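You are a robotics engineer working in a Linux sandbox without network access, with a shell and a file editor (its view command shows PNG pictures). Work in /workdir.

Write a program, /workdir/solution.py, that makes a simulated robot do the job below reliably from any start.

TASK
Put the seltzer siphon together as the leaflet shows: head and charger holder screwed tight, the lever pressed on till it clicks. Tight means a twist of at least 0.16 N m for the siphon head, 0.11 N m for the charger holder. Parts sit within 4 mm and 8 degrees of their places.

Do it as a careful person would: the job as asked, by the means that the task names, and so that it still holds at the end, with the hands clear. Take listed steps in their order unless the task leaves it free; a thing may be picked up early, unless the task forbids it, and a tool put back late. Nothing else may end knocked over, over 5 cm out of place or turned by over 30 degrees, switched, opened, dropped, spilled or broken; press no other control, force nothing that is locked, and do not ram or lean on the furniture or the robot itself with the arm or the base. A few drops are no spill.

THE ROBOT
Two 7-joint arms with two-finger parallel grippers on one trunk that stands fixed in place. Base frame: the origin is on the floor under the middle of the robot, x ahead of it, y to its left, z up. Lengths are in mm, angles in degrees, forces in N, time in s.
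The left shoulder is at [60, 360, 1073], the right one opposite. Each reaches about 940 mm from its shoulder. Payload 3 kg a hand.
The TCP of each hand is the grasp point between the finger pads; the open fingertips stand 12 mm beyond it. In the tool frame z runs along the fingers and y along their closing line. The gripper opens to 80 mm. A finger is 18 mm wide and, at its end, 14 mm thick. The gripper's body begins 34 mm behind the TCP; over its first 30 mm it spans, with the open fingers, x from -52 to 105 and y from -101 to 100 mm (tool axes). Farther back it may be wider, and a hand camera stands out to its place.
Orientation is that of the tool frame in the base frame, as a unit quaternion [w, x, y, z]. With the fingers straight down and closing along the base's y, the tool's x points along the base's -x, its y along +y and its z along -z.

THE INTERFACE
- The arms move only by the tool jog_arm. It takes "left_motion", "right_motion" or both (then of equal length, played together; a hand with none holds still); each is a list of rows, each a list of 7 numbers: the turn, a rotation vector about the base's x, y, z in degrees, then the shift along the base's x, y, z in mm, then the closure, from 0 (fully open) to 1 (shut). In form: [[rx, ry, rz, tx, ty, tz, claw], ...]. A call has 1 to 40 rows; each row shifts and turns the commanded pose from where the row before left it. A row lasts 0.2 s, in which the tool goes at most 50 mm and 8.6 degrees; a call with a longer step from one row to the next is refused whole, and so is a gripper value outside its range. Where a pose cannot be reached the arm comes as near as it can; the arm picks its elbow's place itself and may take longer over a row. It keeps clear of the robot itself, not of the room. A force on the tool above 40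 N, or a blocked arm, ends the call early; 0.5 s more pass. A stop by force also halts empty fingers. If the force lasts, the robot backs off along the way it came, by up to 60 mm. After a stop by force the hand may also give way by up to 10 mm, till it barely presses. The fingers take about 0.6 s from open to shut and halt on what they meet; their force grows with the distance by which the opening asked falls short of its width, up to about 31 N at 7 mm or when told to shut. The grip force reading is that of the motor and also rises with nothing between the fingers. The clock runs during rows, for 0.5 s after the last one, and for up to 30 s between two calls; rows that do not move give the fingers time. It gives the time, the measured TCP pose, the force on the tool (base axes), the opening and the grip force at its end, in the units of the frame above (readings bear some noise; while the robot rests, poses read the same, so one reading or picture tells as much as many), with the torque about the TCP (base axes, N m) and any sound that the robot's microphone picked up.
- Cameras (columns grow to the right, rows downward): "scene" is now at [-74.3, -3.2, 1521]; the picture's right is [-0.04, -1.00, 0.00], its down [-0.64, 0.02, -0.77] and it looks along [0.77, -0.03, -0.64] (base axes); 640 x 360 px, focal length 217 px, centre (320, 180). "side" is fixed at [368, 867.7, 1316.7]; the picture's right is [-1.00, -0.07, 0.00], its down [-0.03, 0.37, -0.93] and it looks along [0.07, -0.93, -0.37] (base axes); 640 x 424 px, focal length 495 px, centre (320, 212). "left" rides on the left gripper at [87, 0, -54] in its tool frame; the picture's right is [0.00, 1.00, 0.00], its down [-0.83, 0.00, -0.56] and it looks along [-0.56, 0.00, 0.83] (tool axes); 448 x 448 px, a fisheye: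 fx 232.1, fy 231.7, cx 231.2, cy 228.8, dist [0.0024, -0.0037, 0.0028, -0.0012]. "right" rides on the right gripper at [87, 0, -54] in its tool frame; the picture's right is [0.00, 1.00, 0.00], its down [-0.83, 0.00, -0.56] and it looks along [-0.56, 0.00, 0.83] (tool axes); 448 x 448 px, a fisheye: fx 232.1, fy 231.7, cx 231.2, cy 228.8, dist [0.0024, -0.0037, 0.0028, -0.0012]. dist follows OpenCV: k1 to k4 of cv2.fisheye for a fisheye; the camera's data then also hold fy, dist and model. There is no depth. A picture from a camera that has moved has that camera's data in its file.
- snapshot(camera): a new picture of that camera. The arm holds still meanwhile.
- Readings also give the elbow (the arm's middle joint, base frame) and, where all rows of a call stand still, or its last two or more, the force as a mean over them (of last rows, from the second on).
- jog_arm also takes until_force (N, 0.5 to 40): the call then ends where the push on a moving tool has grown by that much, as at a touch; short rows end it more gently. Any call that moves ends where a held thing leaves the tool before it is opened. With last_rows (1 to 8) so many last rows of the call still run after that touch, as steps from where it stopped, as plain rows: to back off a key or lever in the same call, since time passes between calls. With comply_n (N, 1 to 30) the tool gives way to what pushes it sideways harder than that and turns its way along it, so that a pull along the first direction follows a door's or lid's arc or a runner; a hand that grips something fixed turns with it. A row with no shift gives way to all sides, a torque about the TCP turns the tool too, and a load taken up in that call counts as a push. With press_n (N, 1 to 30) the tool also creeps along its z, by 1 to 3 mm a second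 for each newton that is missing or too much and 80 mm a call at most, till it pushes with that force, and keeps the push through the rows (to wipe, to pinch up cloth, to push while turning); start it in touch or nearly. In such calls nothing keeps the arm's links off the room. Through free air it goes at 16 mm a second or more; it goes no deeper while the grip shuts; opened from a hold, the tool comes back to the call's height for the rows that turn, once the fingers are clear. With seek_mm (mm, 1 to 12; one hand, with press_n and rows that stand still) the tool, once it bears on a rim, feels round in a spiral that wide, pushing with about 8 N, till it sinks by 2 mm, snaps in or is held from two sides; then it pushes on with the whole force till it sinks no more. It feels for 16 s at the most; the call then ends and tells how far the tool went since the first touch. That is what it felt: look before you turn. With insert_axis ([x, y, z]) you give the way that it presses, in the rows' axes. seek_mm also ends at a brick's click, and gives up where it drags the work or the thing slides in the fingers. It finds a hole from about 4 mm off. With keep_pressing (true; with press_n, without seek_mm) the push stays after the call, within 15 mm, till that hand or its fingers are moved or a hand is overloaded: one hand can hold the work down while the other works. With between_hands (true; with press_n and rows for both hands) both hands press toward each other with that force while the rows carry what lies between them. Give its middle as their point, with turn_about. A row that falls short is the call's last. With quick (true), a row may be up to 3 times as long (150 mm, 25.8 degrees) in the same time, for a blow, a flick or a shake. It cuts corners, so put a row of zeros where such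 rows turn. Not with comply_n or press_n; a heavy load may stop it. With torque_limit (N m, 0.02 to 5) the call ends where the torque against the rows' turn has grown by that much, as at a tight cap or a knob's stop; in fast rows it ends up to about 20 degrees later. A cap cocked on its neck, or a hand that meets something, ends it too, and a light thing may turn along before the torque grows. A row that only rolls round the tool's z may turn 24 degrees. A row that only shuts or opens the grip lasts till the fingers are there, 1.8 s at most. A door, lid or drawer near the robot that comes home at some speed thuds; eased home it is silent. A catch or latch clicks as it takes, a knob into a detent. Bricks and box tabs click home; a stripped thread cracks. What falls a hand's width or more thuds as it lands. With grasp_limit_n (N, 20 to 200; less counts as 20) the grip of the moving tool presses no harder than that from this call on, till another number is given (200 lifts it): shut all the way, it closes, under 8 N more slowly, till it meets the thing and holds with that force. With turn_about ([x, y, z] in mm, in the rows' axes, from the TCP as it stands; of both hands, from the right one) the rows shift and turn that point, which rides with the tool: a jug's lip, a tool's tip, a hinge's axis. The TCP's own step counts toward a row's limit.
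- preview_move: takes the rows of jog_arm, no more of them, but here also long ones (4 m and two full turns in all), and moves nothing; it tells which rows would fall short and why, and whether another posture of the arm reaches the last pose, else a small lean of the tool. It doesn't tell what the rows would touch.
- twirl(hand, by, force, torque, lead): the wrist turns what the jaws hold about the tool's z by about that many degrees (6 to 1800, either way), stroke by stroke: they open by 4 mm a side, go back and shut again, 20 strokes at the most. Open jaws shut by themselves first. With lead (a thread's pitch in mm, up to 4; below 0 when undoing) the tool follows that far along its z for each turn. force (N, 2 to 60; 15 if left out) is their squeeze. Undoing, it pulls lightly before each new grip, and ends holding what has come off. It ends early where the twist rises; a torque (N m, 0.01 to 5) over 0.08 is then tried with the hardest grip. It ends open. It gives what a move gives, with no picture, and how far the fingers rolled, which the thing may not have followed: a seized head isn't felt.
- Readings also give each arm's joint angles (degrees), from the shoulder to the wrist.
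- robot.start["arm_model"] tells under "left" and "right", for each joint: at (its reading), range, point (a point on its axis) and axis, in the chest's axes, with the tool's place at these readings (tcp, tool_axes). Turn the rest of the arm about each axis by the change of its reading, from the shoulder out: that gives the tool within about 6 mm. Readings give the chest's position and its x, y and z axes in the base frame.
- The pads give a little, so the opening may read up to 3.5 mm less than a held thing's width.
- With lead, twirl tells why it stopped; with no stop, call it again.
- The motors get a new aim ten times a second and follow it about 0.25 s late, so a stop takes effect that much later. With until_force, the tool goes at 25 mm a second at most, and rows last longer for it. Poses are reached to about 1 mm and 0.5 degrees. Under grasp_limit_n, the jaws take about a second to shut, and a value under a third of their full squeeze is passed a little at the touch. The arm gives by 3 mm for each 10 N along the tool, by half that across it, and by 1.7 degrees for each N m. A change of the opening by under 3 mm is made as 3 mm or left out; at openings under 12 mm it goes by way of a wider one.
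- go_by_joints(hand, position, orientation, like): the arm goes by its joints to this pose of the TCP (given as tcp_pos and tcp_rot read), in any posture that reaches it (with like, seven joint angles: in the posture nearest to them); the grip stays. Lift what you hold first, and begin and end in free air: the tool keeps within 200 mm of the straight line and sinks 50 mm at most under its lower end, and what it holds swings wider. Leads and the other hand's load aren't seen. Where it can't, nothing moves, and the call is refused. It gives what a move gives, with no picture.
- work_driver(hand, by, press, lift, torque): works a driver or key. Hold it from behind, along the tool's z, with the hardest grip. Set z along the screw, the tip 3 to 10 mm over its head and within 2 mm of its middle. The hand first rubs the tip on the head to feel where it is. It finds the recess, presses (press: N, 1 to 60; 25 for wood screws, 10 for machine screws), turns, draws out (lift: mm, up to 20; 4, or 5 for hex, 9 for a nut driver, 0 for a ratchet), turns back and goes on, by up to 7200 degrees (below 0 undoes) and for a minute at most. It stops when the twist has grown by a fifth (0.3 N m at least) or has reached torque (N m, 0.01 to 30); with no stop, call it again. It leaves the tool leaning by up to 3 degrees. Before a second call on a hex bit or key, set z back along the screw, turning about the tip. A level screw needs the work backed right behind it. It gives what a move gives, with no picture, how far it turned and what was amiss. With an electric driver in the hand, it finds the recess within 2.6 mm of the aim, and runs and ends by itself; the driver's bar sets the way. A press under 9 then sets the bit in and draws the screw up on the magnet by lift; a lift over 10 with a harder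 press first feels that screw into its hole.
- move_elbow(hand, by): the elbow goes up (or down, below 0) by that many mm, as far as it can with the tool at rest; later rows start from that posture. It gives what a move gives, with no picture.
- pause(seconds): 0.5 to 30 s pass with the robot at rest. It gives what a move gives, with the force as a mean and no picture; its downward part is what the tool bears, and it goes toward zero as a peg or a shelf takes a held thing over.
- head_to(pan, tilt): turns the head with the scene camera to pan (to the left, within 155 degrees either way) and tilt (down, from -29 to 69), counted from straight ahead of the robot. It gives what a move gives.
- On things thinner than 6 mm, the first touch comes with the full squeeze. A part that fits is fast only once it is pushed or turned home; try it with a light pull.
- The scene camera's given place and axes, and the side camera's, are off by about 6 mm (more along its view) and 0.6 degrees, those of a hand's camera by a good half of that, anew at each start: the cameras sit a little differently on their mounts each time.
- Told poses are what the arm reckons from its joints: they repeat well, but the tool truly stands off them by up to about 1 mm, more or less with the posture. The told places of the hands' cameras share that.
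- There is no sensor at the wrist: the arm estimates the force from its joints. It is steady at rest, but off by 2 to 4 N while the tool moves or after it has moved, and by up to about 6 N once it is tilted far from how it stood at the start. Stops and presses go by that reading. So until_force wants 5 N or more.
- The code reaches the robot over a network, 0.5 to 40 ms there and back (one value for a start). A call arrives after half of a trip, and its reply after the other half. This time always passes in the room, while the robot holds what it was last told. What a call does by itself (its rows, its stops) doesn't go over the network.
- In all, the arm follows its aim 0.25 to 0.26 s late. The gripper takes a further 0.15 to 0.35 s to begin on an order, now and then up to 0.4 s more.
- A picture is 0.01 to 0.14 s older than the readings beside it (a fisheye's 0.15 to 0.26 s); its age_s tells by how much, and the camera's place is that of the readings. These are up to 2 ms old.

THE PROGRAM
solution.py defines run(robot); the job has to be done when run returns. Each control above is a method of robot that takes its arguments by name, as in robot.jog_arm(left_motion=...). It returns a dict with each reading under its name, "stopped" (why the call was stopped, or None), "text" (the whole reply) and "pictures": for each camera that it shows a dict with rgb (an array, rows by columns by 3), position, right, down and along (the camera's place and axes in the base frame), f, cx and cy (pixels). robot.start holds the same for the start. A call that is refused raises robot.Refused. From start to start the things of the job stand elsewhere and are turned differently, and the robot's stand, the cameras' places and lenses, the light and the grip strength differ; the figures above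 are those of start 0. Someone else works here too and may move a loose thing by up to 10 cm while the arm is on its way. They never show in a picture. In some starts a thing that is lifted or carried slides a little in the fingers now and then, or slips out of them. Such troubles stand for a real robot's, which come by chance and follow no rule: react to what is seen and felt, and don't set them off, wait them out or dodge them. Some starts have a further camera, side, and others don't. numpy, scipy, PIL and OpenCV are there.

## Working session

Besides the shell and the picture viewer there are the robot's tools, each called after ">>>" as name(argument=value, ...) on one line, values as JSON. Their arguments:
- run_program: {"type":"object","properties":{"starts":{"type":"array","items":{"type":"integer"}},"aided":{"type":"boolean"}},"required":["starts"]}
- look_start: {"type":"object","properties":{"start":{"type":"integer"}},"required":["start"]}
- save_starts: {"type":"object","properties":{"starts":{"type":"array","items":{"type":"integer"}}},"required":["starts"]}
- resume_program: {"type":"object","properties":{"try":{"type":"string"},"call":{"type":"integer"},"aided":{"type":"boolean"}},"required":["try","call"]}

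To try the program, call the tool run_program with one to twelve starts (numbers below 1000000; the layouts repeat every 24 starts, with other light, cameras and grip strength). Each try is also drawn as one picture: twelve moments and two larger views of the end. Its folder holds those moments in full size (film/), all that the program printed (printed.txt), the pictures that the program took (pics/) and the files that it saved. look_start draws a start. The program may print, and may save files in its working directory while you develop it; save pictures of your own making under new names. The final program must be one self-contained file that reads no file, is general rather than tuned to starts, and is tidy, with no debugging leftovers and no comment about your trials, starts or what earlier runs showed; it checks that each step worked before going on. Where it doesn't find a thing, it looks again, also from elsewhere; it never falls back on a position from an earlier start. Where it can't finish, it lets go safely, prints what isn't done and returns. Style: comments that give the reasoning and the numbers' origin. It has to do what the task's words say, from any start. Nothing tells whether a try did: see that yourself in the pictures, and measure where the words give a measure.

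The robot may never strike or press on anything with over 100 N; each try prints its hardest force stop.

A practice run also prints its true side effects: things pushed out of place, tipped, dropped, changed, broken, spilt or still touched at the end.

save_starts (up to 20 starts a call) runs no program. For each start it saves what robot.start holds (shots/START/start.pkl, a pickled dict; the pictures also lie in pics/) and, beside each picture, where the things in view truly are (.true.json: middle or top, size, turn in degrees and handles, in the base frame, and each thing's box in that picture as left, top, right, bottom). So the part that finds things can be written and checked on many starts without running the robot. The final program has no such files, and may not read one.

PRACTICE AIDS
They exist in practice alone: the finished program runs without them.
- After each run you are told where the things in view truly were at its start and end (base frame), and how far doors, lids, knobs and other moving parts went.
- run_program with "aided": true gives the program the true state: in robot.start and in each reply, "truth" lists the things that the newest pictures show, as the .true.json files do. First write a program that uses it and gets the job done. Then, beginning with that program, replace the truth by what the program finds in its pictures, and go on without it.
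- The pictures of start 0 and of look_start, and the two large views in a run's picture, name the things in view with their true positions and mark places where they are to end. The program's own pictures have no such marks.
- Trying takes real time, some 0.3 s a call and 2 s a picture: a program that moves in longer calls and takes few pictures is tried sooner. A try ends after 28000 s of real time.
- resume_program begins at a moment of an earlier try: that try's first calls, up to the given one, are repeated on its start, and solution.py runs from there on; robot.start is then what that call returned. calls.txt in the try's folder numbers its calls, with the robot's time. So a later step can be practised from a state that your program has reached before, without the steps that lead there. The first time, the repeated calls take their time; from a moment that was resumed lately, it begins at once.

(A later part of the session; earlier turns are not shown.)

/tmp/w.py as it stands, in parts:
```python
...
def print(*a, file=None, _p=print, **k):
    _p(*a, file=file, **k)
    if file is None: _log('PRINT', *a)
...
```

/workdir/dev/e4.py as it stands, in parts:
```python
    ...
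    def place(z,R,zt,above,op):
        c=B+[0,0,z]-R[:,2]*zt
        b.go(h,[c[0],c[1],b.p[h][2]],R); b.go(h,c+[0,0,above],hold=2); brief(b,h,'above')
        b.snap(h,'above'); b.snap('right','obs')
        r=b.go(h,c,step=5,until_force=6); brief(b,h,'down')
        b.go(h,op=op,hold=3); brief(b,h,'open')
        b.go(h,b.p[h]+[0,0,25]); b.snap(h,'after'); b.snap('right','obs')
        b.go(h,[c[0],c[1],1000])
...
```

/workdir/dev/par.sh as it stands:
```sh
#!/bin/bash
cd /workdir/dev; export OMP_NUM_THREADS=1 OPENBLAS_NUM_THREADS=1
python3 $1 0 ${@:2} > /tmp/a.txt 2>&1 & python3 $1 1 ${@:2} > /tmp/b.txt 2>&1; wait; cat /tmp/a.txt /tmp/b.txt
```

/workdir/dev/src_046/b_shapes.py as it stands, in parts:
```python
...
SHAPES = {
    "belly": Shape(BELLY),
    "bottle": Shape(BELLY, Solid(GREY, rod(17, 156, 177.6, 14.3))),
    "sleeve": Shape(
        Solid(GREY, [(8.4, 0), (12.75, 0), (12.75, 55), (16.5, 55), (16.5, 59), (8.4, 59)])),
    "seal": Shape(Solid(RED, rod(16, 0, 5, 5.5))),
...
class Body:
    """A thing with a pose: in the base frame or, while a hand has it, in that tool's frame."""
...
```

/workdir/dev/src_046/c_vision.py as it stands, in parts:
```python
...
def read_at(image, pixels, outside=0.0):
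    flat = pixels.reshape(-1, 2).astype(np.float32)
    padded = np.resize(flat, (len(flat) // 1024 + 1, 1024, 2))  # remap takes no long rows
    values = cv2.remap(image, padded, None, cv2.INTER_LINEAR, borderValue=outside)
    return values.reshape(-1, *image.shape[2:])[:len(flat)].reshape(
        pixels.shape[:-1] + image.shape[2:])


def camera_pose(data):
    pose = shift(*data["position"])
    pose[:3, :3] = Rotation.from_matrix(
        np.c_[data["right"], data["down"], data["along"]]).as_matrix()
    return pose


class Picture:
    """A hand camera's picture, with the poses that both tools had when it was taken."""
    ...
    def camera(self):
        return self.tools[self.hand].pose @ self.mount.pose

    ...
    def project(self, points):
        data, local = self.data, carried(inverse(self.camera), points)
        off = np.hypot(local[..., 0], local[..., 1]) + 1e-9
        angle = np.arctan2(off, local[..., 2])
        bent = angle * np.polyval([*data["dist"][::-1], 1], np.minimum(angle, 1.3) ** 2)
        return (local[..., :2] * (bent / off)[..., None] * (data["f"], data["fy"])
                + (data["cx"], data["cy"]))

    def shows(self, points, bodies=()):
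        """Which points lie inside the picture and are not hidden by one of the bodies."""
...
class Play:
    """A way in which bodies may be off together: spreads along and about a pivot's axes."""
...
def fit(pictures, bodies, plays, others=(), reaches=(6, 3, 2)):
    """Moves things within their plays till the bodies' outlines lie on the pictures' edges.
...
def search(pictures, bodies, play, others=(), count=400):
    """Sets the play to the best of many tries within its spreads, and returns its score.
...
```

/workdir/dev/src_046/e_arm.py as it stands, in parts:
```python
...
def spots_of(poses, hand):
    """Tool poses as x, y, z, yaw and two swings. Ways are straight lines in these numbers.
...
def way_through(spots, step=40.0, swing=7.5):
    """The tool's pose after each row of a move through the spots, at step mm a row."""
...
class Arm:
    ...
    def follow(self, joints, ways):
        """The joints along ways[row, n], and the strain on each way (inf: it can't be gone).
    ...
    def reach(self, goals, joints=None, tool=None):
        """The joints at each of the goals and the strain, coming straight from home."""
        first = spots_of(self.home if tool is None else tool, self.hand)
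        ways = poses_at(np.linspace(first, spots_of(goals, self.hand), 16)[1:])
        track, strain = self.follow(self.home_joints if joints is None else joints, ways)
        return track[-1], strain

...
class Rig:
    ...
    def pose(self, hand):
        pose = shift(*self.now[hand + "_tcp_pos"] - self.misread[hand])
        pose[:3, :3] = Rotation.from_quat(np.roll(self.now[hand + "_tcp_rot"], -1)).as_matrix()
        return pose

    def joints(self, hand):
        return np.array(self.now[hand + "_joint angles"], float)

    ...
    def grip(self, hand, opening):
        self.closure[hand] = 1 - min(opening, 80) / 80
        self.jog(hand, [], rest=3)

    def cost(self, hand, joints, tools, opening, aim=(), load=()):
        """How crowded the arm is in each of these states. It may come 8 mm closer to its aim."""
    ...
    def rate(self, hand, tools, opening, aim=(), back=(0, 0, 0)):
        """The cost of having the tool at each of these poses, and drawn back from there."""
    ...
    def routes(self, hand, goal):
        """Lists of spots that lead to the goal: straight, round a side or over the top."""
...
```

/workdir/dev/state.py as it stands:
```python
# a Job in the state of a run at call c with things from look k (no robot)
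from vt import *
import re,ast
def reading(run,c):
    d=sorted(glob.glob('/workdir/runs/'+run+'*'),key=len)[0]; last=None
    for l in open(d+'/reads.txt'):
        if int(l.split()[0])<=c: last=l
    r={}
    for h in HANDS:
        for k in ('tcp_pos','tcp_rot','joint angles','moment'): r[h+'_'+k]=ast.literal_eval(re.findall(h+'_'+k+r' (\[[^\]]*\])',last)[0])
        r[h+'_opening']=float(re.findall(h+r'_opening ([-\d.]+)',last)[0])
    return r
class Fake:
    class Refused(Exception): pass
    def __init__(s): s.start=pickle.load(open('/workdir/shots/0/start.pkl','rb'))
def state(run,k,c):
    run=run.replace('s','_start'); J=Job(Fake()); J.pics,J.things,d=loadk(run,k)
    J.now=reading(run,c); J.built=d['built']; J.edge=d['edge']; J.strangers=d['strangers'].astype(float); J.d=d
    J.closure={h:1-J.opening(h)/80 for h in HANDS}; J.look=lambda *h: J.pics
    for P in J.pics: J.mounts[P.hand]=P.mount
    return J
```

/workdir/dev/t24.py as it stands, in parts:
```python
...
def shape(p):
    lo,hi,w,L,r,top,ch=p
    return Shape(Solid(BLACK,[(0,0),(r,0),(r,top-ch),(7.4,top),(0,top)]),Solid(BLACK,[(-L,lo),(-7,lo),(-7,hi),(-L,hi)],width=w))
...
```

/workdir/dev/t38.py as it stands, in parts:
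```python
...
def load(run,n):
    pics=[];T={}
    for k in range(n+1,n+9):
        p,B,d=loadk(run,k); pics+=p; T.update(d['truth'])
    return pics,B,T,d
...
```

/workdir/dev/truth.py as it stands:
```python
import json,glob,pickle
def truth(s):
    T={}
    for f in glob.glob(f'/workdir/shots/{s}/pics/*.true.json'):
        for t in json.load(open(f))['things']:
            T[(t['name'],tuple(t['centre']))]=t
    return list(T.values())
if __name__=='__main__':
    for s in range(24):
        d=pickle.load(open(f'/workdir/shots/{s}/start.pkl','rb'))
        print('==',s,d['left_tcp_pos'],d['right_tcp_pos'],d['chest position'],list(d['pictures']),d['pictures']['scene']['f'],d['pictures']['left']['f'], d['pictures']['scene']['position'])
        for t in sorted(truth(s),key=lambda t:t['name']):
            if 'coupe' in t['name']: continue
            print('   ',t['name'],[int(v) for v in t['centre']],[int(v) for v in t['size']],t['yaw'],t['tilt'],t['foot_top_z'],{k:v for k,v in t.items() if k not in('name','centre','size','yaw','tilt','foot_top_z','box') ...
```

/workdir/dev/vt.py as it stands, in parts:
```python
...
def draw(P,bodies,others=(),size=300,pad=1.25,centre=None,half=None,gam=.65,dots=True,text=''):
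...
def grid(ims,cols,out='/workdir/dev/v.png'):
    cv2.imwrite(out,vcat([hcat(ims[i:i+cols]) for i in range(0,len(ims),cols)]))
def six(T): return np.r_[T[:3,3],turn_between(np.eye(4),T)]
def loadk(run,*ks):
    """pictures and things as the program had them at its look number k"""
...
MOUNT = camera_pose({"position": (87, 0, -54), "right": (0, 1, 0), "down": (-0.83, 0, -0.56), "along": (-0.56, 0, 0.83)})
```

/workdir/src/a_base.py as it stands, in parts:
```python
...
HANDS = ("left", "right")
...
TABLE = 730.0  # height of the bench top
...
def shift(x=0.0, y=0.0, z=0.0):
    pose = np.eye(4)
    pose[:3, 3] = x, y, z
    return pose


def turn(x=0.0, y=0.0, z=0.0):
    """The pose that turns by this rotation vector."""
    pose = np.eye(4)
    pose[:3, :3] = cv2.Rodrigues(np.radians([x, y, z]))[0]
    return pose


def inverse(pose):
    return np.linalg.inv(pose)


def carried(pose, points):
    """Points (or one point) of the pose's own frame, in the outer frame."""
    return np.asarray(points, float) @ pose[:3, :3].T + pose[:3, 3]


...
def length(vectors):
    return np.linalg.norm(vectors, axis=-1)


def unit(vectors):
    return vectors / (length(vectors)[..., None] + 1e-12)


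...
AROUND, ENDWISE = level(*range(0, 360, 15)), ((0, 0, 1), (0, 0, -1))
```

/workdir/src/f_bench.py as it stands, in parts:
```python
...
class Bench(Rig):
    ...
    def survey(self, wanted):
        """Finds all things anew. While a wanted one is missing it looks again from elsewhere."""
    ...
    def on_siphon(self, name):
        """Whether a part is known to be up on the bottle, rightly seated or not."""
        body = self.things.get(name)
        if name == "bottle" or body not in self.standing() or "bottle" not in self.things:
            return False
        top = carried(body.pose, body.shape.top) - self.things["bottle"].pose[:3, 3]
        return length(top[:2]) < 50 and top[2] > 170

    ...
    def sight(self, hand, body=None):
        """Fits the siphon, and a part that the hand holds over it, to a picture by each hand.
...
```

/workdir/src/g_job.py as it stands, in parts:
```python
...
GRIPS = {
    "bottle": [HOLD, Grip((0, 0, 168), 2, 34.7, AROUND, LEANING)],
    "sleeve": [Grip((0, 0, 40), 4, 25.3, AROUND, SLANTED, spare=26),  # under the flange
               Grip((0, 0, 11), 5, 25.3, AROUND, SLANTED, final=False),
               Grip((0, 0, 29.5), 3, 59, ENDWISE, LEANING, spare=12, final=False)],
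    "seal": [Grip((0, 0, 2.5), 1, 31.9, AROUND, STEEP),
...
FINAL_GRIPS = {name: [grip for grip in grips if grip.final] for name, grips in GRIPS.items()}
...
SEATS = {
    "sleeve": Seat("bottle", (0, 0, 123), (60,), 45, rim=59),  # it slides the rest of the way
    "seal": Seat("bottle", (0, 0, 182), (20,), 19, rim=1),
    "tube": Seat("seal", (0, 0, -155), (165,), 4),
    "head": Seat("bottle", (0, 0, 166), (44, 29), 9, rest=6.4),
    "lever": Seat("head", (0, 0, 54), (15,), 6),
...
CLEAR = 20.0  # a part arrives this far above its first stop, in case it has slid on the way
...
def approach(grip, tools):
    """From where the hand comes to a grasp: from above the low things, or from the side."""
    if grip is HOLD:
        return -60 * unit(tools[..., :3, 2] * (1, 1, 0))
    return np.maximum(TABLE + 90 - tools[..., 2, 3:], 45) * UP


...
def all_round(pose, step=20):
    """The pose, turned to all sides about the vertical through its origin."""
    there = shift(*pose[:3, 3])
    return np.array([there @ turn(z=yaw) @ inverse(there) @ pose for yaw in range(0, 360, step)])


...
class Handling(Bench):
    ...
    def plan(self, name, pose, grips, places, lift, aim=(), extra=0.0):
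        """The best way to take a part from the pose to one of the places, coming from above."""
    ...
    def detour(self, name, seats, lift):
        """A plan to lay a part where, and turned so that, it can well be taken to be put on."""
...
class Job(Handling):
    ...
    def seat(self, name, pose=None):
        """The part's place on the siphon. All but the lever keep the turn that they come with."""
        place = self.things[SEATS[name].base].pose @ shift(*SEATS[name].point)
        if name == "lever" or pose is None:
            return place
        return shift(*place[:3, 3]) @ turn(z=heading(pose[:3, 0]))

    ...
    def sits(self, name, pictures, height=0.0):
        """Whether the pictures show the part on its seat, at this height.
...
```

View /workdir/dev/v.png

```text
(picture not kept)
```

View /workdir/runs/045_start159/film.png

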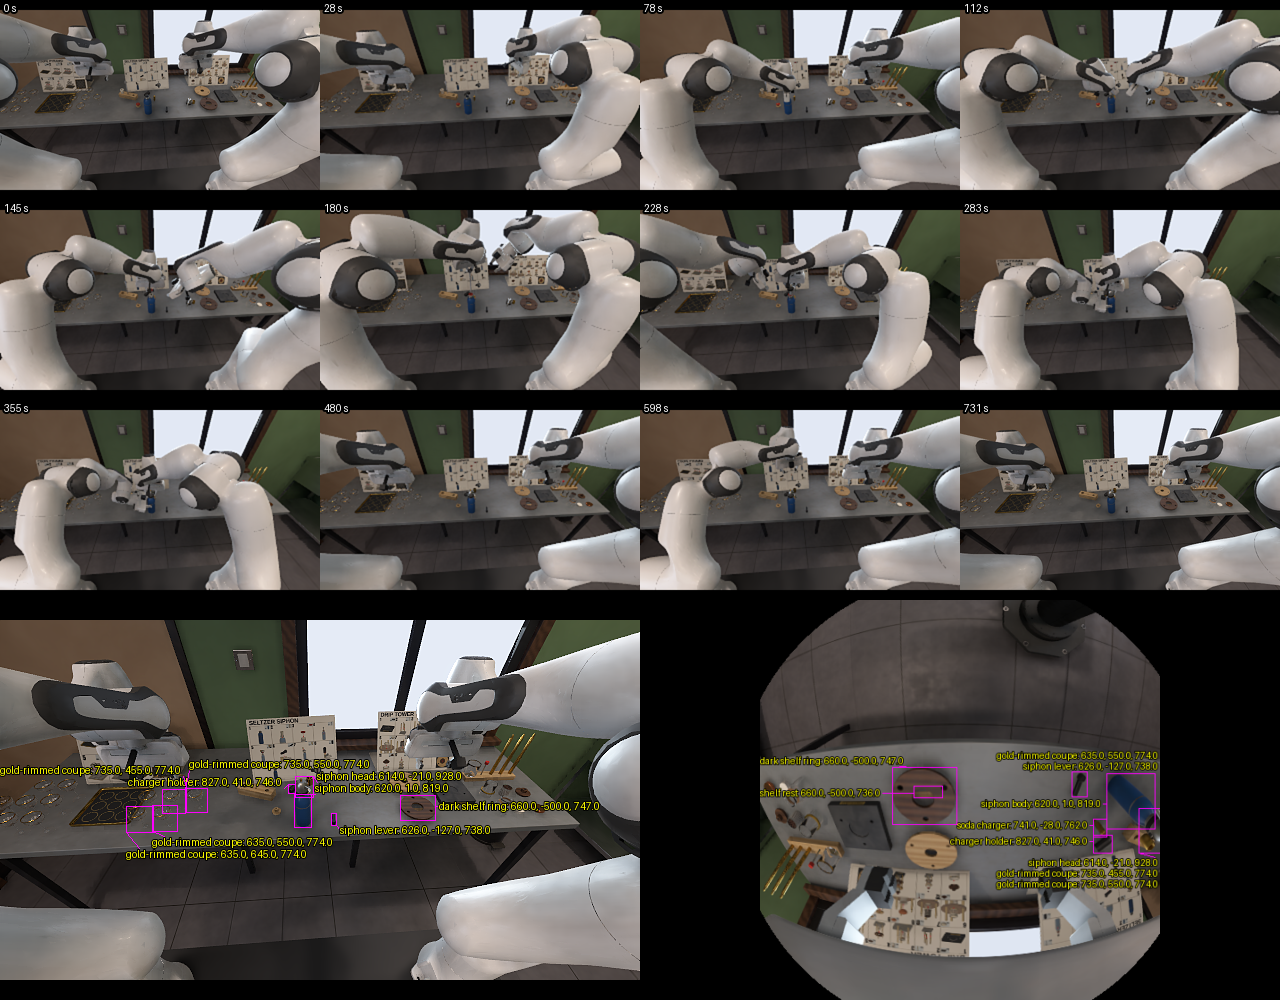

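```bash
cd /workdir; grep -v "jog_arm$\|snapshot$\|go_by_joints$" runs/045_start150/calls.txt | cut -c1-200 | head -20; cat dev/vt.py; cat runs/045_start157/pics/064_left.json; ls runs/045_start159/pics | grep png | tr '\n' ' '
```

```text
# test helpers: load the sources, stored pictures and truth
import sys,glob,pickle,time; sys.path.insert(0,'/workdir/dev')
for _f in sorted(glob.glob('/workdir/src/*.py')): exec(compile(open(_f).read(),_f,'exec'))
from geo import hcat,vcat
from truth import truth
np.set_printoptions(precision=2,suppress=True,linewidth=170)
def rpose(r,h):
    q=r[h+'_tcp_rot']; T=shift(*r[h+'_tcp_pos']); T[:3,:3]=Rotation.from_quat([*q[1:],q[0]]).as_matrix(); return T
def cpose(p):
    T=shift(*p['position']); T[:3,:3]=Rotation.from_matrix(np.c_[p['right'],p['down'],p['along']]).as_matrix(); return T
def loadpics(files):
    told={};mounts={};out=[]
    for f in files:
        d=pickle.load(open(f,'rb')); r=d['read']; p=d['pic']
        if p.get('model')!='fisheye': continue
        C=cpose(p); h=min(HANDS,key=lambda h:length(carried(rpose(r,h),[87,0,-54])-C[:3,3]))
        if h not in told: told[h]=inverse(rpose(r,h))@C; mounts[h]=Body(None,told[h].copy(),h)
        tools={k:Body(None,rpose(r,k)) for k in HANDS}; tools[h].pose=C@inverse(told[h])
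        P=Picture(p,h,mounts[h],tools,{k:r[k+'_opening'] or -1.8 for k in HANDS},np.array([90,85,82.])); P.truth=d['truth']; P.file=f; out.append(P)
    return out,mounts,told
NAMES={'siphon body':'bottle','neck sleeve':'sleeve','red seal':'seal','riser tube':'tube','siphon head':'head','siphon lever':'lever','soda charger':'charger','charger holder':'holder'}
def true_bodies(things):
    B={}
    if isinstance(things,dict): things=things['things']
    for t in things:
        k=NAMES.get(t['name'])
        if not k: continue
        T=shift(*t['centre'])@turn(z=t['yaw'])
        if t['tilt']>45: T=T@turn(y=90)
        T=T@shift(z=-t['size'][2]/2)
        if k=='head': T=T@shift(-19,-14)
        if k=='lever': T=T@shift(21.5)
        if t['tilt']<2: T[2,3]=t['foot_top_z'][0]
        B[k]=Body(SHAPES[k],T)
    if 'tube' in B and B['tube'].pose[2,3]<740 and 'sleeve' in B and B['sleeve'].pose[2,3]<760:
        p=B['tube'].pose[:3,3]; B['rack']=Body(SHAPES['rack'],shift(p[0],p[1],TABLE)@turn(z=heading(B['tube'].pose[:3,0])))
    if 'seal' in B and B['seal'].pose[2,3]<760: B['peg']=Body(SHAPES['peg'],shift(*B['seal'].pose[:2,3],TABLE))
    return B
def draw(P,bodies,others=(),size=300,pad=1.25,centre=None,half=None,gam=.65,dots=True,text=''):
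    O=[Outline(P,b,[*bodies,*others]) for b in bodies]
    px=np.vstack([o.pixels for o in O])
    if centre is None:
        if not len(px): return np.zeros((size,size,3),np.uint8)
        centre=(px.min(0)+px.max(0))/2; half=max(12,(px.max(0)-px.min(0)).max()/2*pad)
    S=size/(2*half); M=np.array([[-S,0,size/2+S*centre[0]],[0,-S,size/2+S*centre[1]]])
    im=cv2.warpAffine(np.ascontiguousarray(P.data['rgb'][:,:,::-1]),M,(size,size),flags=cv2.INTER_CUBIC)
    im=(255*(im/255.)**gam).astype(np.uint8)
    if dots:
        for o in O:
            for u,b in zip(o.pixels@M[:,:2].T+M[:,2],o.border):
                cv2.circle(im,tuple(np.round(u*16).astype(int)),10,(0,255,0) if b else (255,0,255),-1,cv2.LINE_AA,4)
    cv2.putText(im,text,(2,12),0,.42,(0,255,255))
    return im
def grid(ims,cols,out='/workdir/dev/v.png'):
    cv2.imwrite(out,vcat([hcat(ims[i:i+cols]) for i in range(0,len(ims),cols)]))
def six(T): return np.r_[T[:3,3],turn_between(np.eye(4),T)]
def loadk(run,*ks):
    """pictures and things as the program had them at its look number k"""
    d0=sorted(glob.glob('/workdir/runs/'+run+'*'),key=len)[0]; pics=[]; mounts=None
    for k in ks[::-1]:
        d=pickle.load(open(f'{d0}/k{k:03d}.pkl','rb'))
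        if mounts is None: mounts={h:Body(None,m,h) for h,m in d['mounts'].items()}; last=d
        tools={h:Body(None,T) for h,T in d['tools'].items()}
        pics=[Picture(p,h,mounts[h],tools,d['open'],d.get('greys',{}).get(h,np.array([90,85,82.]))) for h,p in d['pics']]+pics
    return pics,{k:Body(SHAPES[k],T,h) for k,(T,h) in last['things'].items()},last
MOUNT = camera_pose({"position": (87, 0, -54), "right": (0, 1, 0), "down": (-0.83, 0, -0.56), "along": (-0.56, 0, 0.83)})
{"position": [668.1, 65.9, 1103.0], "right": [-0.9653, 0.2613, 0.0025], "down": [0.2175, 0.7977, 0.5624], "along": [0.145, 0.5434, -0.8268], "f": 232.1, "cx": 231.2, "cy": 228.8, "fy": 231.7, "dist": [0.0024, -0.0037, 0.0028, -0.0012], "model": "fisheye", "age_s": 0.218}000_left.png 000_right.png 000_scene.png 000_side.png 006_left.png 008_left.png 011_left.png 013_left.png 020_right.png 022_right.png 025_right.png 027_right.png 033_left.png 045_left.png 049_left.png 052_left.png 060_left.png 061_right.png 065_left.png 066_right.png 072_left.png 073_right.png 078_left.png 082_left.png 089_left.png 090_right.png 093_left.png 094_right.png 100_left.png 101_right.png 106_left.png 109_left.png 117_left.png 118_right.png 121_left.png 122_right.png 129_left.png 130_right.png 135_right.png 138_right.png 145_right.png 146_left.png 150_right.png 151_left.png 154_right.png 155_left.png 161_right.png 162_left.png 167_left.png 173_right.png 186_right.png 199_right.png 211_right.png 230_left.png 232_left.png 234_left.png 236_left.png 242_right.png 244_right.png 246_right.png 248_right.png 254_left.png 256_left.png 258_left.png 260_left.png 266_right.png 268_right.png 270_right.png 272_right.png 278_left.png 280_left.png 282_left.png 284_left.png 289_right.png 292_right.png 294_right.png 296_right.png 302_left.png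 304_left.png 306_left.png 308_left.png 313_right.png 315_right.png 317_right.png 320_right.png 325_left.png 327_left.png 329_left.png 332_left.png 337_right.png 339_right.png 341_right.png 343_right.png 349_left.png 351_left.png 353_left.png 355_left.png 360_right.png 362_right.png 364_right.png 367_right.png 372_left.png 374_left.png 376_left.png 378_left.png 384_right.png 386_right.png 388_right.png 390_right.png 
```

```bash
cd /workdir/dev; cat > rp.py <<'EOF'
# replay of an unaided run from its pics/ folder (no readings)
from state import *
import json
from PIL import Image
def shot(run,n):
    f=glob.glob('/workdir/runs/%s/pics/%03d_[lr]*.png'%(run.replace('s','_start'),n))[0]
    d=json.load(open(f[:-3]+'json')); d['rgb']=np.array(Image.open(f).convert('RGB')); return f[:-4].split('_')[-1],d
def numbers(run): return sorted({int(f.split('/')[-1].split('_')[0]) for f in glob.glob('/workdir/runs/%s/pics/*.png'%run.replace('s','_start'))})[1:]
def pics(J,run,*ns,opening=80,together=False):
    out=[]; tools={h:Body(None,J.arms[h].home) for h in HANDS}
    for n in ns:
        h,d=shot(run,n)
        if not together: tools={h:Body(None,J.arms[h].home) for h in HANDS}
        tools[h].pose=camera_pose(d)@inverse(J.told_mounts.get(h,MOUNT))
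        P=Picture(d,h,J.mounts[h],tools,{k:opening for k in HANDS},J.greys[h]); J.greys[h]=P.grey; out.append(P)
    return out
def home(J):
    J.now=dict(J.now)
    for h in HANDS:
        J.now[h+'_tcp_pos']=J.arms[h].home[:3,3].copy(); J.now[h+'_tcp_rot']=[0,0,1,0]; J.now[h+'_joint angles']=J.arms[h].home_joints
def toured(J,run,first,wanted=()):
    N=[n for n in numbers(run) if n>=first]
    def tour(aside):
        P=pics(J,run,*N[:8]); del N[:8]; J.pics=P; return [P[:3],P[3:4],P[4:7],P[7:]]
    J.tour=tour; return J.survey(wanted)
def replay(run):
    J=Job(Fake()); home(J); toured(J,run,0); return J
EOF
cat > t50.py <<'EOF'
from rp import *
run='045s159'; J=replay(run)
J.things['bottle'].pose=shift(620,1,TABLE); J.things['head'].pose=shift(620,1,TABLE+166)@turn(z=-142)
for k in ('sleeve','seal','tube'): del J.things[k]
J.built=['bottle','sleeve','seal','tube','head']; print(toured(J,run,230),{k:six(b.pose) for k,b in J.things.items()},J.edge)
name='lever'; lift=SEATS[name].stops[0]+CLEAR; body=J.things[name]
seats=all_round(J.seat(name),360)
p=J.plan(name,body.pose,FINAL_GRIPS[name],seats,lift,J.siphon); print(p.cost,p.hand)
if p.cost<np.inf: print(spots_of(body.pose@p.grasp,p.hand),spots_of(p.place@p.grasp,p.hand))
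d=J.detour(name,seats,lift); print('detour',d.cost,d.hand,spots_of(body.pose@d.grasp,d.hand),GRIPS[name].index(d.grip))
for q in (p,d):
    if q.cost==np.inf: continue
    hand=q.hand; goal=shift(*approach(q.grip,body.pose@q.grasp))@body.pose@q.grasp; arm=J.arms[hand]; aim=[body]
    print('goal cost',[J.rate(hand,goal[None],o,aim) for o in (q.grip.opening,80)], arm.reach(goal[None]))
    for r in list(J.routes(hand,goal))[:8]:
        way=way_through(r,40); fine=way_through(spots_of([J.pose(hand)]*2+[*way],hand),21,5); tr,st=arm.follow(J.joints(hand),fine[:,None])
        print(st,J.cost(hand,tr[:len(fine),0],fine,80,aim).round()[-14:])
EOF
python3 t50.py
```

```text
[] {'bottle': array([618.82,   2.78, 730.  ,   0.  ,   0.  ,  -1.4 ]), 'rack': array([809.73, 213.12, 730.  ,   0.  ,   0.  ,  69.44]), 'peg': array([687.82, 116.91, 730.  ,   0.  ,   0.  ,  -3.94]), 'head': array([ 618.82,    2.78,  896.  ,   -0.  ,   -0.  , -143.4 ]), 'holder': array([ 847.28,   21.92,  745.6 , -102.15,   40.24,  102.15]), 'charger': array([739.97, -26.62, 730.  ,   0.  ,   0.  ,  -6.69]), 'lever': array([ 603.74, -124.43,  730.  ,    0.  ,    0.  ,  174.53])} 538.0
7.56579182054626 right
[[ 600.31 -124.1   745.99  174.53    0.     35.  ]] [[616.06   0.73 965.99 216.6    0.    35.  ]]
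detour 0.7515564523370151 right [[ 624.64 -126.43  744.     84.53    0.     -0.  ]] 1
goal cost [array([3.65]), array([3.65])] (array([[  22.16,   28.69,   -1.75,  121.83, -100.25,   14.13,  -57.13]]), array([0.]))
[0.] [   0.    0.    0.    0.    0.    0.    0.    1.    3. 1856. 3222. 2860. 1077.    4.]
[0.01] [   0.    0.    0.    0.    0.    1.    2.    7. 1798. 2730. 2822. 1929.  474.    4.]
[0.] [   0.    0.    0.    0.    0.    0.    2.    4. 2047. 3376. 3654. 2639.  800.    4.]
[0.] [   0.    0.    0.    0.    0.    0.    0.    0.    1.    3. 1403. 2411. 1219.    4.]
[0.] [   0.    0.    0.    0.    0.    0.    0.    0.    0.    2.    4. 1388. 1220.    4.]
[0.] [   0.    0.    0.    0.    0.    0.    0.    0.    3. 4140. 7673. 6201. 5199.    4.]
[0.] [   0.    0.    0.    0.    0.    0.    0.    0.    2. 3645. 6822. 6412. 5810.    4.]
[0.] [   0.    0.    0.    0.    0.    0.    0.    0.    0.    3. 4477. 4698. 3766.    4.]
goal cost [array([0.]), array([0.])] (array([[ 13.65,  32.46,   8.86, 113.36,  -8.34,  34.77, -56.53]]), array([0.]))
[0.] [0. 0. 0. 0. 0. 0. 0. 0. 0. 0. 0. 0. 0. 0.]
[0.09] [0. 0. 0. 0. 0. 0. 0. 0. 0. 0. 0. 0. 0. 0.]
[0.] [0. 0. 0. 0. 0. 0. 0. 0. 0. 0. 0. 0. 0. 0.]
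[0.] [0. 0. 0. 0. 0. 0. 0. 0. 0. 0. 0. 0. 0. 0.]
[0.] [0. 0. 0. 0. 0. 0. 0. 0. 0. 0. 0. 0. 0. 0.]
[0.] [0. 0. 0. 0. 0. 0. 0. 0. 0. 0. 0. 0. 0. 0.]
[0.] [0. 0. 0. 0. 0. 0. 0. 0. 0. 0. 0. 0. 0. 0.]
[0.] [0. 0. 0. 0. 0. 0. 0. 0. 0. 0. 0. 0. 0. 0.]
```

```bash
cd /workdir/dev; cat > t51.py <<'EOF'
from vt import *
import os
idx=[]
for d in sorted(glob.glob('/workdir/runs/0[34]*_start*')):
    run=os.path.basename(d)
    if int(run[:3])<36: continue
    for f in sorted(glob.glob(d+'/k*.pkl')):
        D=pickle.load(open(f,'rb'))
        idx.append((run,int(f[-7:-4]),D['by'],D['built'],{k:t['centre'] for k,t in D['truth'].items()},[k for k,(T,h) in D['things'].items() if h]))
pickle.dump(idx,open('idx.pkl','wb')); print(len(idx),len({i[0] for i in idx}))
import collections
print(collections.Counter((i[2],i[3][-1],bool(i[5])) for i in idx))
EOF
python3 t51.py; cat > t52.py <<'EOF'
from vt import *
idx=pickle.load(open('idx.pkl','rb')); rng=np.random.default_rng(1)
def some(f,n):
    L=[i for i in idx if f(i)]; return [L[j] for j in rng.permutation(len(L))[:n]]
ims=[]
for f,n in ((lambda i:i[2]=='tour' and i[3][-1]=='bottle' and i[1]>8,16),(lambda i:i[2]=='tour' and i[3][-1]=='sleeve',16),(lambda i:i[2]=='sight' and i[3][-1]=='bottle' and not i[5],16),(lambda i:i[2]=='refit' and i[3][-1]=='bottle' and i[1]==9 and 'bottle' in i[4],8)):
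    for i in some(f,n):
        P,B,d=loadk(i[0],i[1]); P=P[0]; top=carried(B['bottle'].pose,(0,0,180)); v=P.camera[:3,3]-top
        ims.append(draw(P,[B['bottle']],size=150,centre=P.project(top),half=28*232/length(v),dots=False,text='%.0f el %.0f'%(length(v),np.degrees(np.arcsin(unit(v)[2]))),gam=.8))
grid(ims,8)
EOF
python3 t52.py
```

```text
4927 66
Counter({('tour', 'bottle', False): 688, ('tour', 'seal', False): 320, ('sight', 'head', True): 302, ('sight', 'seal', True): 287, ('tour', 'head', False): 280, ('refit', 'head', False): 207, ('tour', 'sleeve', False): 200, ('refit', 'bottle', False): 194, ('confirm', 'head', False): 166, ('sight', 'charger', True): 160, ('sight', 'tube', True): 148, ('refit', 'holder', False): 116, ('tour', 'lever', False): 112, ('confirm', 'holder', False): 109, ('sight', 'bottle', True): 108, ('sight', 'sleeve', True): 105, ('tour', 'head', True): 100, ('refit', 'seal', False): 94, ('sight', 'lever', True): 92, ('tour', 'tube', False): 88, ('refit', 'sleeve', False): 84, ('confirm', 'bottle', False): 82, ('refit', 'charger', False): 69, ('refit', 'lever', False): 68, ('confirm', 'sleeve', False): 62, ('confirm', 'charger', False): 56, ('refit', 'tube', False): 56, ('sight', 'seal', False): 55, ('sight', 'bottle', False): 51, ('confirm', 'tube', False): 51, ('sight', 'sleeve', False): 50, ('tour', 'charger', False): 48, ('sight', 'tube', False): 47, ('confirm', 'seal', False): 46, ('confirm', 'lever', False): 46, ('sight', 'lever', False): 42, ('sight', 'charger', False): 42, ('sight', 'holder', False): 42, ('sight', 'head', False): 30, ('tour', 'seal', True): 24})
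```

View /workdir/dev/v.png

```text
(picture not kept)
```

```bash
cd /workdir/dev; cat > t53.py <<'EOF'
from vt import *
idx=pickle.load(open('idx.pkl','rb')); rows=[]
for i in idx:
    last=i[3][-1]
    if last=='bottle' and i[2]=='sight': inn=not i[5]
    elif last=='sleeve' and i[2]=='sight' and i[5]: inn=True
    elif last=='bottle' and i[2]=='refit' and i[1]==9: inn=False
    else: continue
    Ps,B,d=loadk(i[0],i[1])
    if 'bottle' not in i[4] or B['bottle'].hand: continue
    if length(B['bottle'].pose[:2,3]-i[4]['bottle'][:2])>4: continue
    for n,P in enumerate(Ps):
        if n==0 and i[5]: continue
        ring=carried(B['bottle'].pose,11.5*np.array(AROUND)+(0,0,182)); v=P.camera[:3,3]-ring.mean(0); el=np.degrees(np.arcsin(unit(v)[2]))
        if el<5 or not P.shows(ring,P.grippers).all(): continue
        b=Body(SHAPES['sleeve'],B['bottle'].pose@shift(z=123)); o=[B['bottle']]; use=Ps if not i[5] else [P]
        search(use,lambda _:[b],Play([b],[2,2,4,0,0,0]),o,1500); fit(use,[b],[Play([b],[2,2,2,1,1,3],shift(*carried(b.pose,b.shape.top)))],o,(3,2))
        L=read_at(P.tones[...,0],P.project(carried(b.pose,11.5*np.array(AROUND)+b.shape.top)))
        L2=read_at(P.tones[...,0],P.project(carried(b.pose,15*np.array(AROUND)+b.shape.top)))
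        rows.append((inn,el,length(v),np.median(L),np.percentile(L,25),np.median(L)/np.median(L2),int(i[0][:3]),int(i[0].split('start')[1]),i[1]))
R=np.array(rows,float)
for lo,hi,near in ((5,15,0),(15,25,0),(25,90,0),(5,90,1)):
  for inn in (0,1):
    r=R[(R[:,0]==inn)&(R[:,1]>=lo)&(R[:,1]<hi)&((R[:,2]<200)==near)]
    if len(r): print(lo,hi,'near' if near else 'far',inn,len(r),*[np.percentile(r[:,c],(0,5,50,95,100)) for c in (3,4,5)])
print(R[(R[:,0]==1)&(R[:,5]<.85)][:,1:])
EOF
cat > t54.py <<'EOF'
# seat check with the part absent / present
from state import *
half=int(sys.argv[1]); idx=pickle.load(open('idx.pkl','rb')); order=['bottle',*SEATS]; out={}
ag=agreement
def agreement(*a): 
    global lastag; lastag=ag(*a); return lastag
J=Job(Fake())
for i in [i for i in idx if i[2]=='sight' and not i[5]][half::2]:
    n=order.index(i[3][-1])
    if n+1>=len(order): continue
    Ps,J.things,d=loadk(i[0],i[1]); J.built=list(d['built']); J.look=lambda *h:Ps; name=order[n+1]
    if not J.on_siphon(name): continue
    try:
        J.sight(Ps[0].hand); ok=J.sits(name,Ps,SEATS[name].rest)
    except Trouble: ok=None
    out.setdefault((name,'there'),[]).append((round(lastag,2),ok))
    if not ok or n+2>=len(order): continue
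    J.built.append(name); nxt=order[n+2]
    for hid in {'head':('sleeve','seal','tube')}.get(name,()): del J.things[hid]
    for nx in [nxt]+(['charger'] if nxt=='lever' else []):
      for use in (Ps,Ps[1:]):
        J.things[nx]=Body(SHAPES[nx],shift(z=SEATS[nx].rest)@J.seat(nx))
        try: ok=J.sits(nx,use,SEATS[nx].rest)
        except Trouble: ok=None
        J.things.pop(nx,None)
        out.setdefault((nx,'absent%d'%len(use)),[]).append((round(lastag,2),ok))
for k in sorted(out): a=[v for v,_ in out[k]]; print(k,len(a),np.percentile(a,(0,5,50,95,100)),'accepted',sum(o is True for _,o in out[k]),'seen',sum(o is False for _,o in out[k]))
EOF
python3 t53.py; ./par.sh t54.py | sort
```

```text
5 15 far 0 4 [0.79 0.79 0.81 0.94 0.96] [0.51 0.53 0.67 0.86 0.89] [0.9  0.9  0.94 1.37 1.45]
5 15 far 1 18 [0.6  0.76 1.24 1.74 1.78] [0.49 0.73 1.08 1.67 1.73] [0.81 0.85 1.01 1.12 1.31]
15 25 far 0 100 [0.48 0.59 0.89 1.05 1.22] [0.23 0.36 0.58 0.83 0.9 ] [0.64 0.77 1.05 1.28 1.39]
15 25 far 1 74 [0.75 0.92 1.63 1.89 2.08] [0.51 0.84 1.54 1.79 1.99] [0.89 0.94 1.03 1.08 1.29]
25 90 far 0 4 [0.43 0.45 0.64 0.85 0.88] [0.15 0.18 0.38 0.46 0.47] [0.77 0.79 1.03 1.25 1.27]
25 90 far 1 50 [0.67 0.88 1.42 1.79 1.87] [0.55 0.7  1.34 1.71 1.77] [0.88 0.93 1.01 1.06 1.13]
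5 90 near 0 26 [0.22 0.25 0.33 0.42 0.43] [0.1  0.1  0.17 0.25 0.27] [0.15 0.17 0.25 0.46 0.63]
5 90 near 1 50 [1.3  1.36 1.58 1.92 2.04] [1.18 1.32 1.54 1.9  1.99] [0.98 0.99 1.01 1.03 1.05]
[[ 14.97 270.99   0.6    0.49   0.81  39.   132.    17.  ]]
                                                    ^^^^^^
                                                    ^^^^^^
    out.setdefault((name,'there'),[]).append((round(lastag,2),ok))
    out.setdefault((name,'there'),[]).append((round(lastag,2),ok))
  File "/workdir/dev/t54.py", line 16, in <module>
  File "/workdir/dev/t54.py", line 16, in <module>
NameError: name 'lastag' is not defined
NameError: name 'lastag' is not defined
Traceback (most recent call last):
Traceback (most recent call last):
```

```bash
cd /workdir/dev; sed -i 's/^ag=agreement/import vt; ag=agreement/; s/^J=Job(Fake())/vt.agreement=agreement; J=Job(Fake())/' t54.py; ./par.sh t54.py | sort; sed -n 1,60p t40.py
```

```text
('charger', 'absent1') 31 [0.   0.02 0.2  0.52 0.67] accepted 8 seen 2
('charger', 'absent1') 35 [0.   0.01 0.1  0.51 0.69] accepted 5 seen 0
('charger', 'absent2') 31 [0.03 0.04 0.11 0.35 0.41] accepted 3 seen 0
('charger', 'absent2') 35 [0.02 0.03 0.12 0.33 0.82] accepted 0 seen 2
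('charger', 'there') 21 [0.67 0.69 0.81 0.9  0.91] accepted 21 seen 0
('charger', 'there') 21 [0.7  0.73 0.82 0.91 0.94] accepted 21 seen 0
('head', 'absent1') 20 [0.   0.   0.01 0.29 0.3 ] accepted 0 seen 0
('head', 'absent1') 29 [0.   0.   0.   0.18 0.24] accepted 0 seen 0
('head', 'absent2') 20 [0.   0.   0.   0.05 0.08] accepted 0 seen 0
('head', 'absent2') 29 [0.   0.   0.01 0.17 0.21] accepted 0 seen 0
('head', 'there') 20 [0.74 0.75 0.79 0.84 0.85] accepted 20 seen 0
('head', 'there') 27 [0.66 0.75 0.78 0.85 0.86] accepted 26 seen 1
('holder', 'absent1') 21 [0.   0.   0.06 0.18 0.33] accepted 0 seen 0
('holder', 'absent1') 21 [0.   0.   0.09 0.28 0.32] accepted 0 seen 0
('holder', 'absent2') 21 [0.   0.01 0.06 0.15 0.16] accepted 0 seen 0
('holder', 'absent2') 21 [0.   0.03 0.07 0.16 0.2 ] accepted 0 seen 0
('holder', 'there') 21 [0.54 0.66 0.81 0.91 0.92] accepted 21 seen 0
('holder', 'there') 21 [0.55 0.59 0.86 0.93 0.96] accepted 21 seen 0
('lever', 'absent1') 20 [0.   0.   0.02 0.31 0.43] accepted 0 seen 1
('lever', 'absent1') 26 [0.   0.   0.11 0.4  0.47] accepted 1 seen 3
('lever', 'absent2') 20 [0.   0.   0.06 0.15 0.18] accepted 0 seen 0
('lever', 'absent2') 26 [0.02 0.03 0.07 0.21 0.25] accepted 0 seen 0
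('lever', 'there') 14 [0.59 0.62 0.82 0.85 0.86] accepted 9 seen 5
('lever', 'there') 16 [0.46 0.53 0.76 0.86 0.86] accepted 11 seen 5
('seal', 'absent1') 22 [0. 0. 0. 0. 0.] accepted 0 seen 0
('seal', 'absent1') 29 [0. 0. 0. 0. 0.] accepted 0 seen 0
('seal', 'absent2') 22 [0. 0. 0. 0. 0.] accepted 0 seen 0
('seal', 'absent2') 29 [0. 0. 0. 0. 0.] accepted 0 seen 0
('seal', 'there') 21 [0.86 0.9  0.95 0.96 0.97] accepted 21 seen 0
('seal', 'there') 29 [0.76 0.92 0.95 0.97 0.97] accepted 29 seen 0
('sleeve', 'there') 22 [0.73 0.82 0.91 0.95 0.96] accepted 22 seen 0
('sleeve', 'there') 29 [0.7  0.81 0.9  0.96 0.98] accepted 29 seen 0
('tube', 'absent1') 21 [0.   0.   0.12 0.62 0.71] accepted 5 seen 2
('tube', 'absent1') 29 [0.   0.   0.06 0.57 0.74] accepted 5 seen 2
('tube', 'absent2') 21 [0.01 0.02 0.09 0.18 0.19] accepted 0 seen 0
('tube', 'absent2') 29 [0.   0.   0.1  0.31 0.33] accepted 1 seen 0
('tube', 'there') 24 [0.63 0.66 0.81 0.89 0.89] accepted 20 seen 4
('tube', 'there') 31 [0.6  0.67 0.81 0.88 0.89] accepted 29 seen 2
# Bench.match on all things of the stored tours
from t38 import *
from state import Fake
C={'head': (19, 14, 32.3), 'lever': (-21.5, 0, 8.5)}
tours=sorted({(r,n) for r,n,_ in cases()}|{("040_start139",36),("036_start126",39),("036_start124",51)})
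tours=[t for t in tours if len(sys.argv)<3 or any(a in t[0] for a in sys.argv[2:])]
for run,n in tours[int(sys.argv[1])::2]:
    try: pics,B,T,d=load(run,n)
    except Exception: continue
    J=Job(Fake()); J.things=B; J.built=d['built']; J.calibrated=True
    S=loadk(run,9)[2]['strangers'].astype(float); J.clutter=S; out=[]; t0=time.time(); m=J.match; sc={}
    def match(name,p): r=m(name,p); sc[name]=r[1]; return r
    J.match=match
    for name in LANDMARKS+LOOSE:
        ok=J.spot(name,pics,True); b=J.things.get(name); tr=T.get(name)
        if name not in sc: continue
        e=length(carried(b.pose,C.get(name,(0,0,b.shape.middle[2])))-tr['centre']) if b is not None and tr else -1
        out.append('%s %.2f'%(name[:3],sc[name])+(' ?'*(not ok))+(' E%.0f'%e)*int(e>3.5)+(' '+str(b.pose[:2,3].round())) * (name=='rack' and '139' in run) if b is not None else name[:3]+' MISS')
    print(run[2:],n,*out,'%ds'%(time.time()-t0),flush=True)
```

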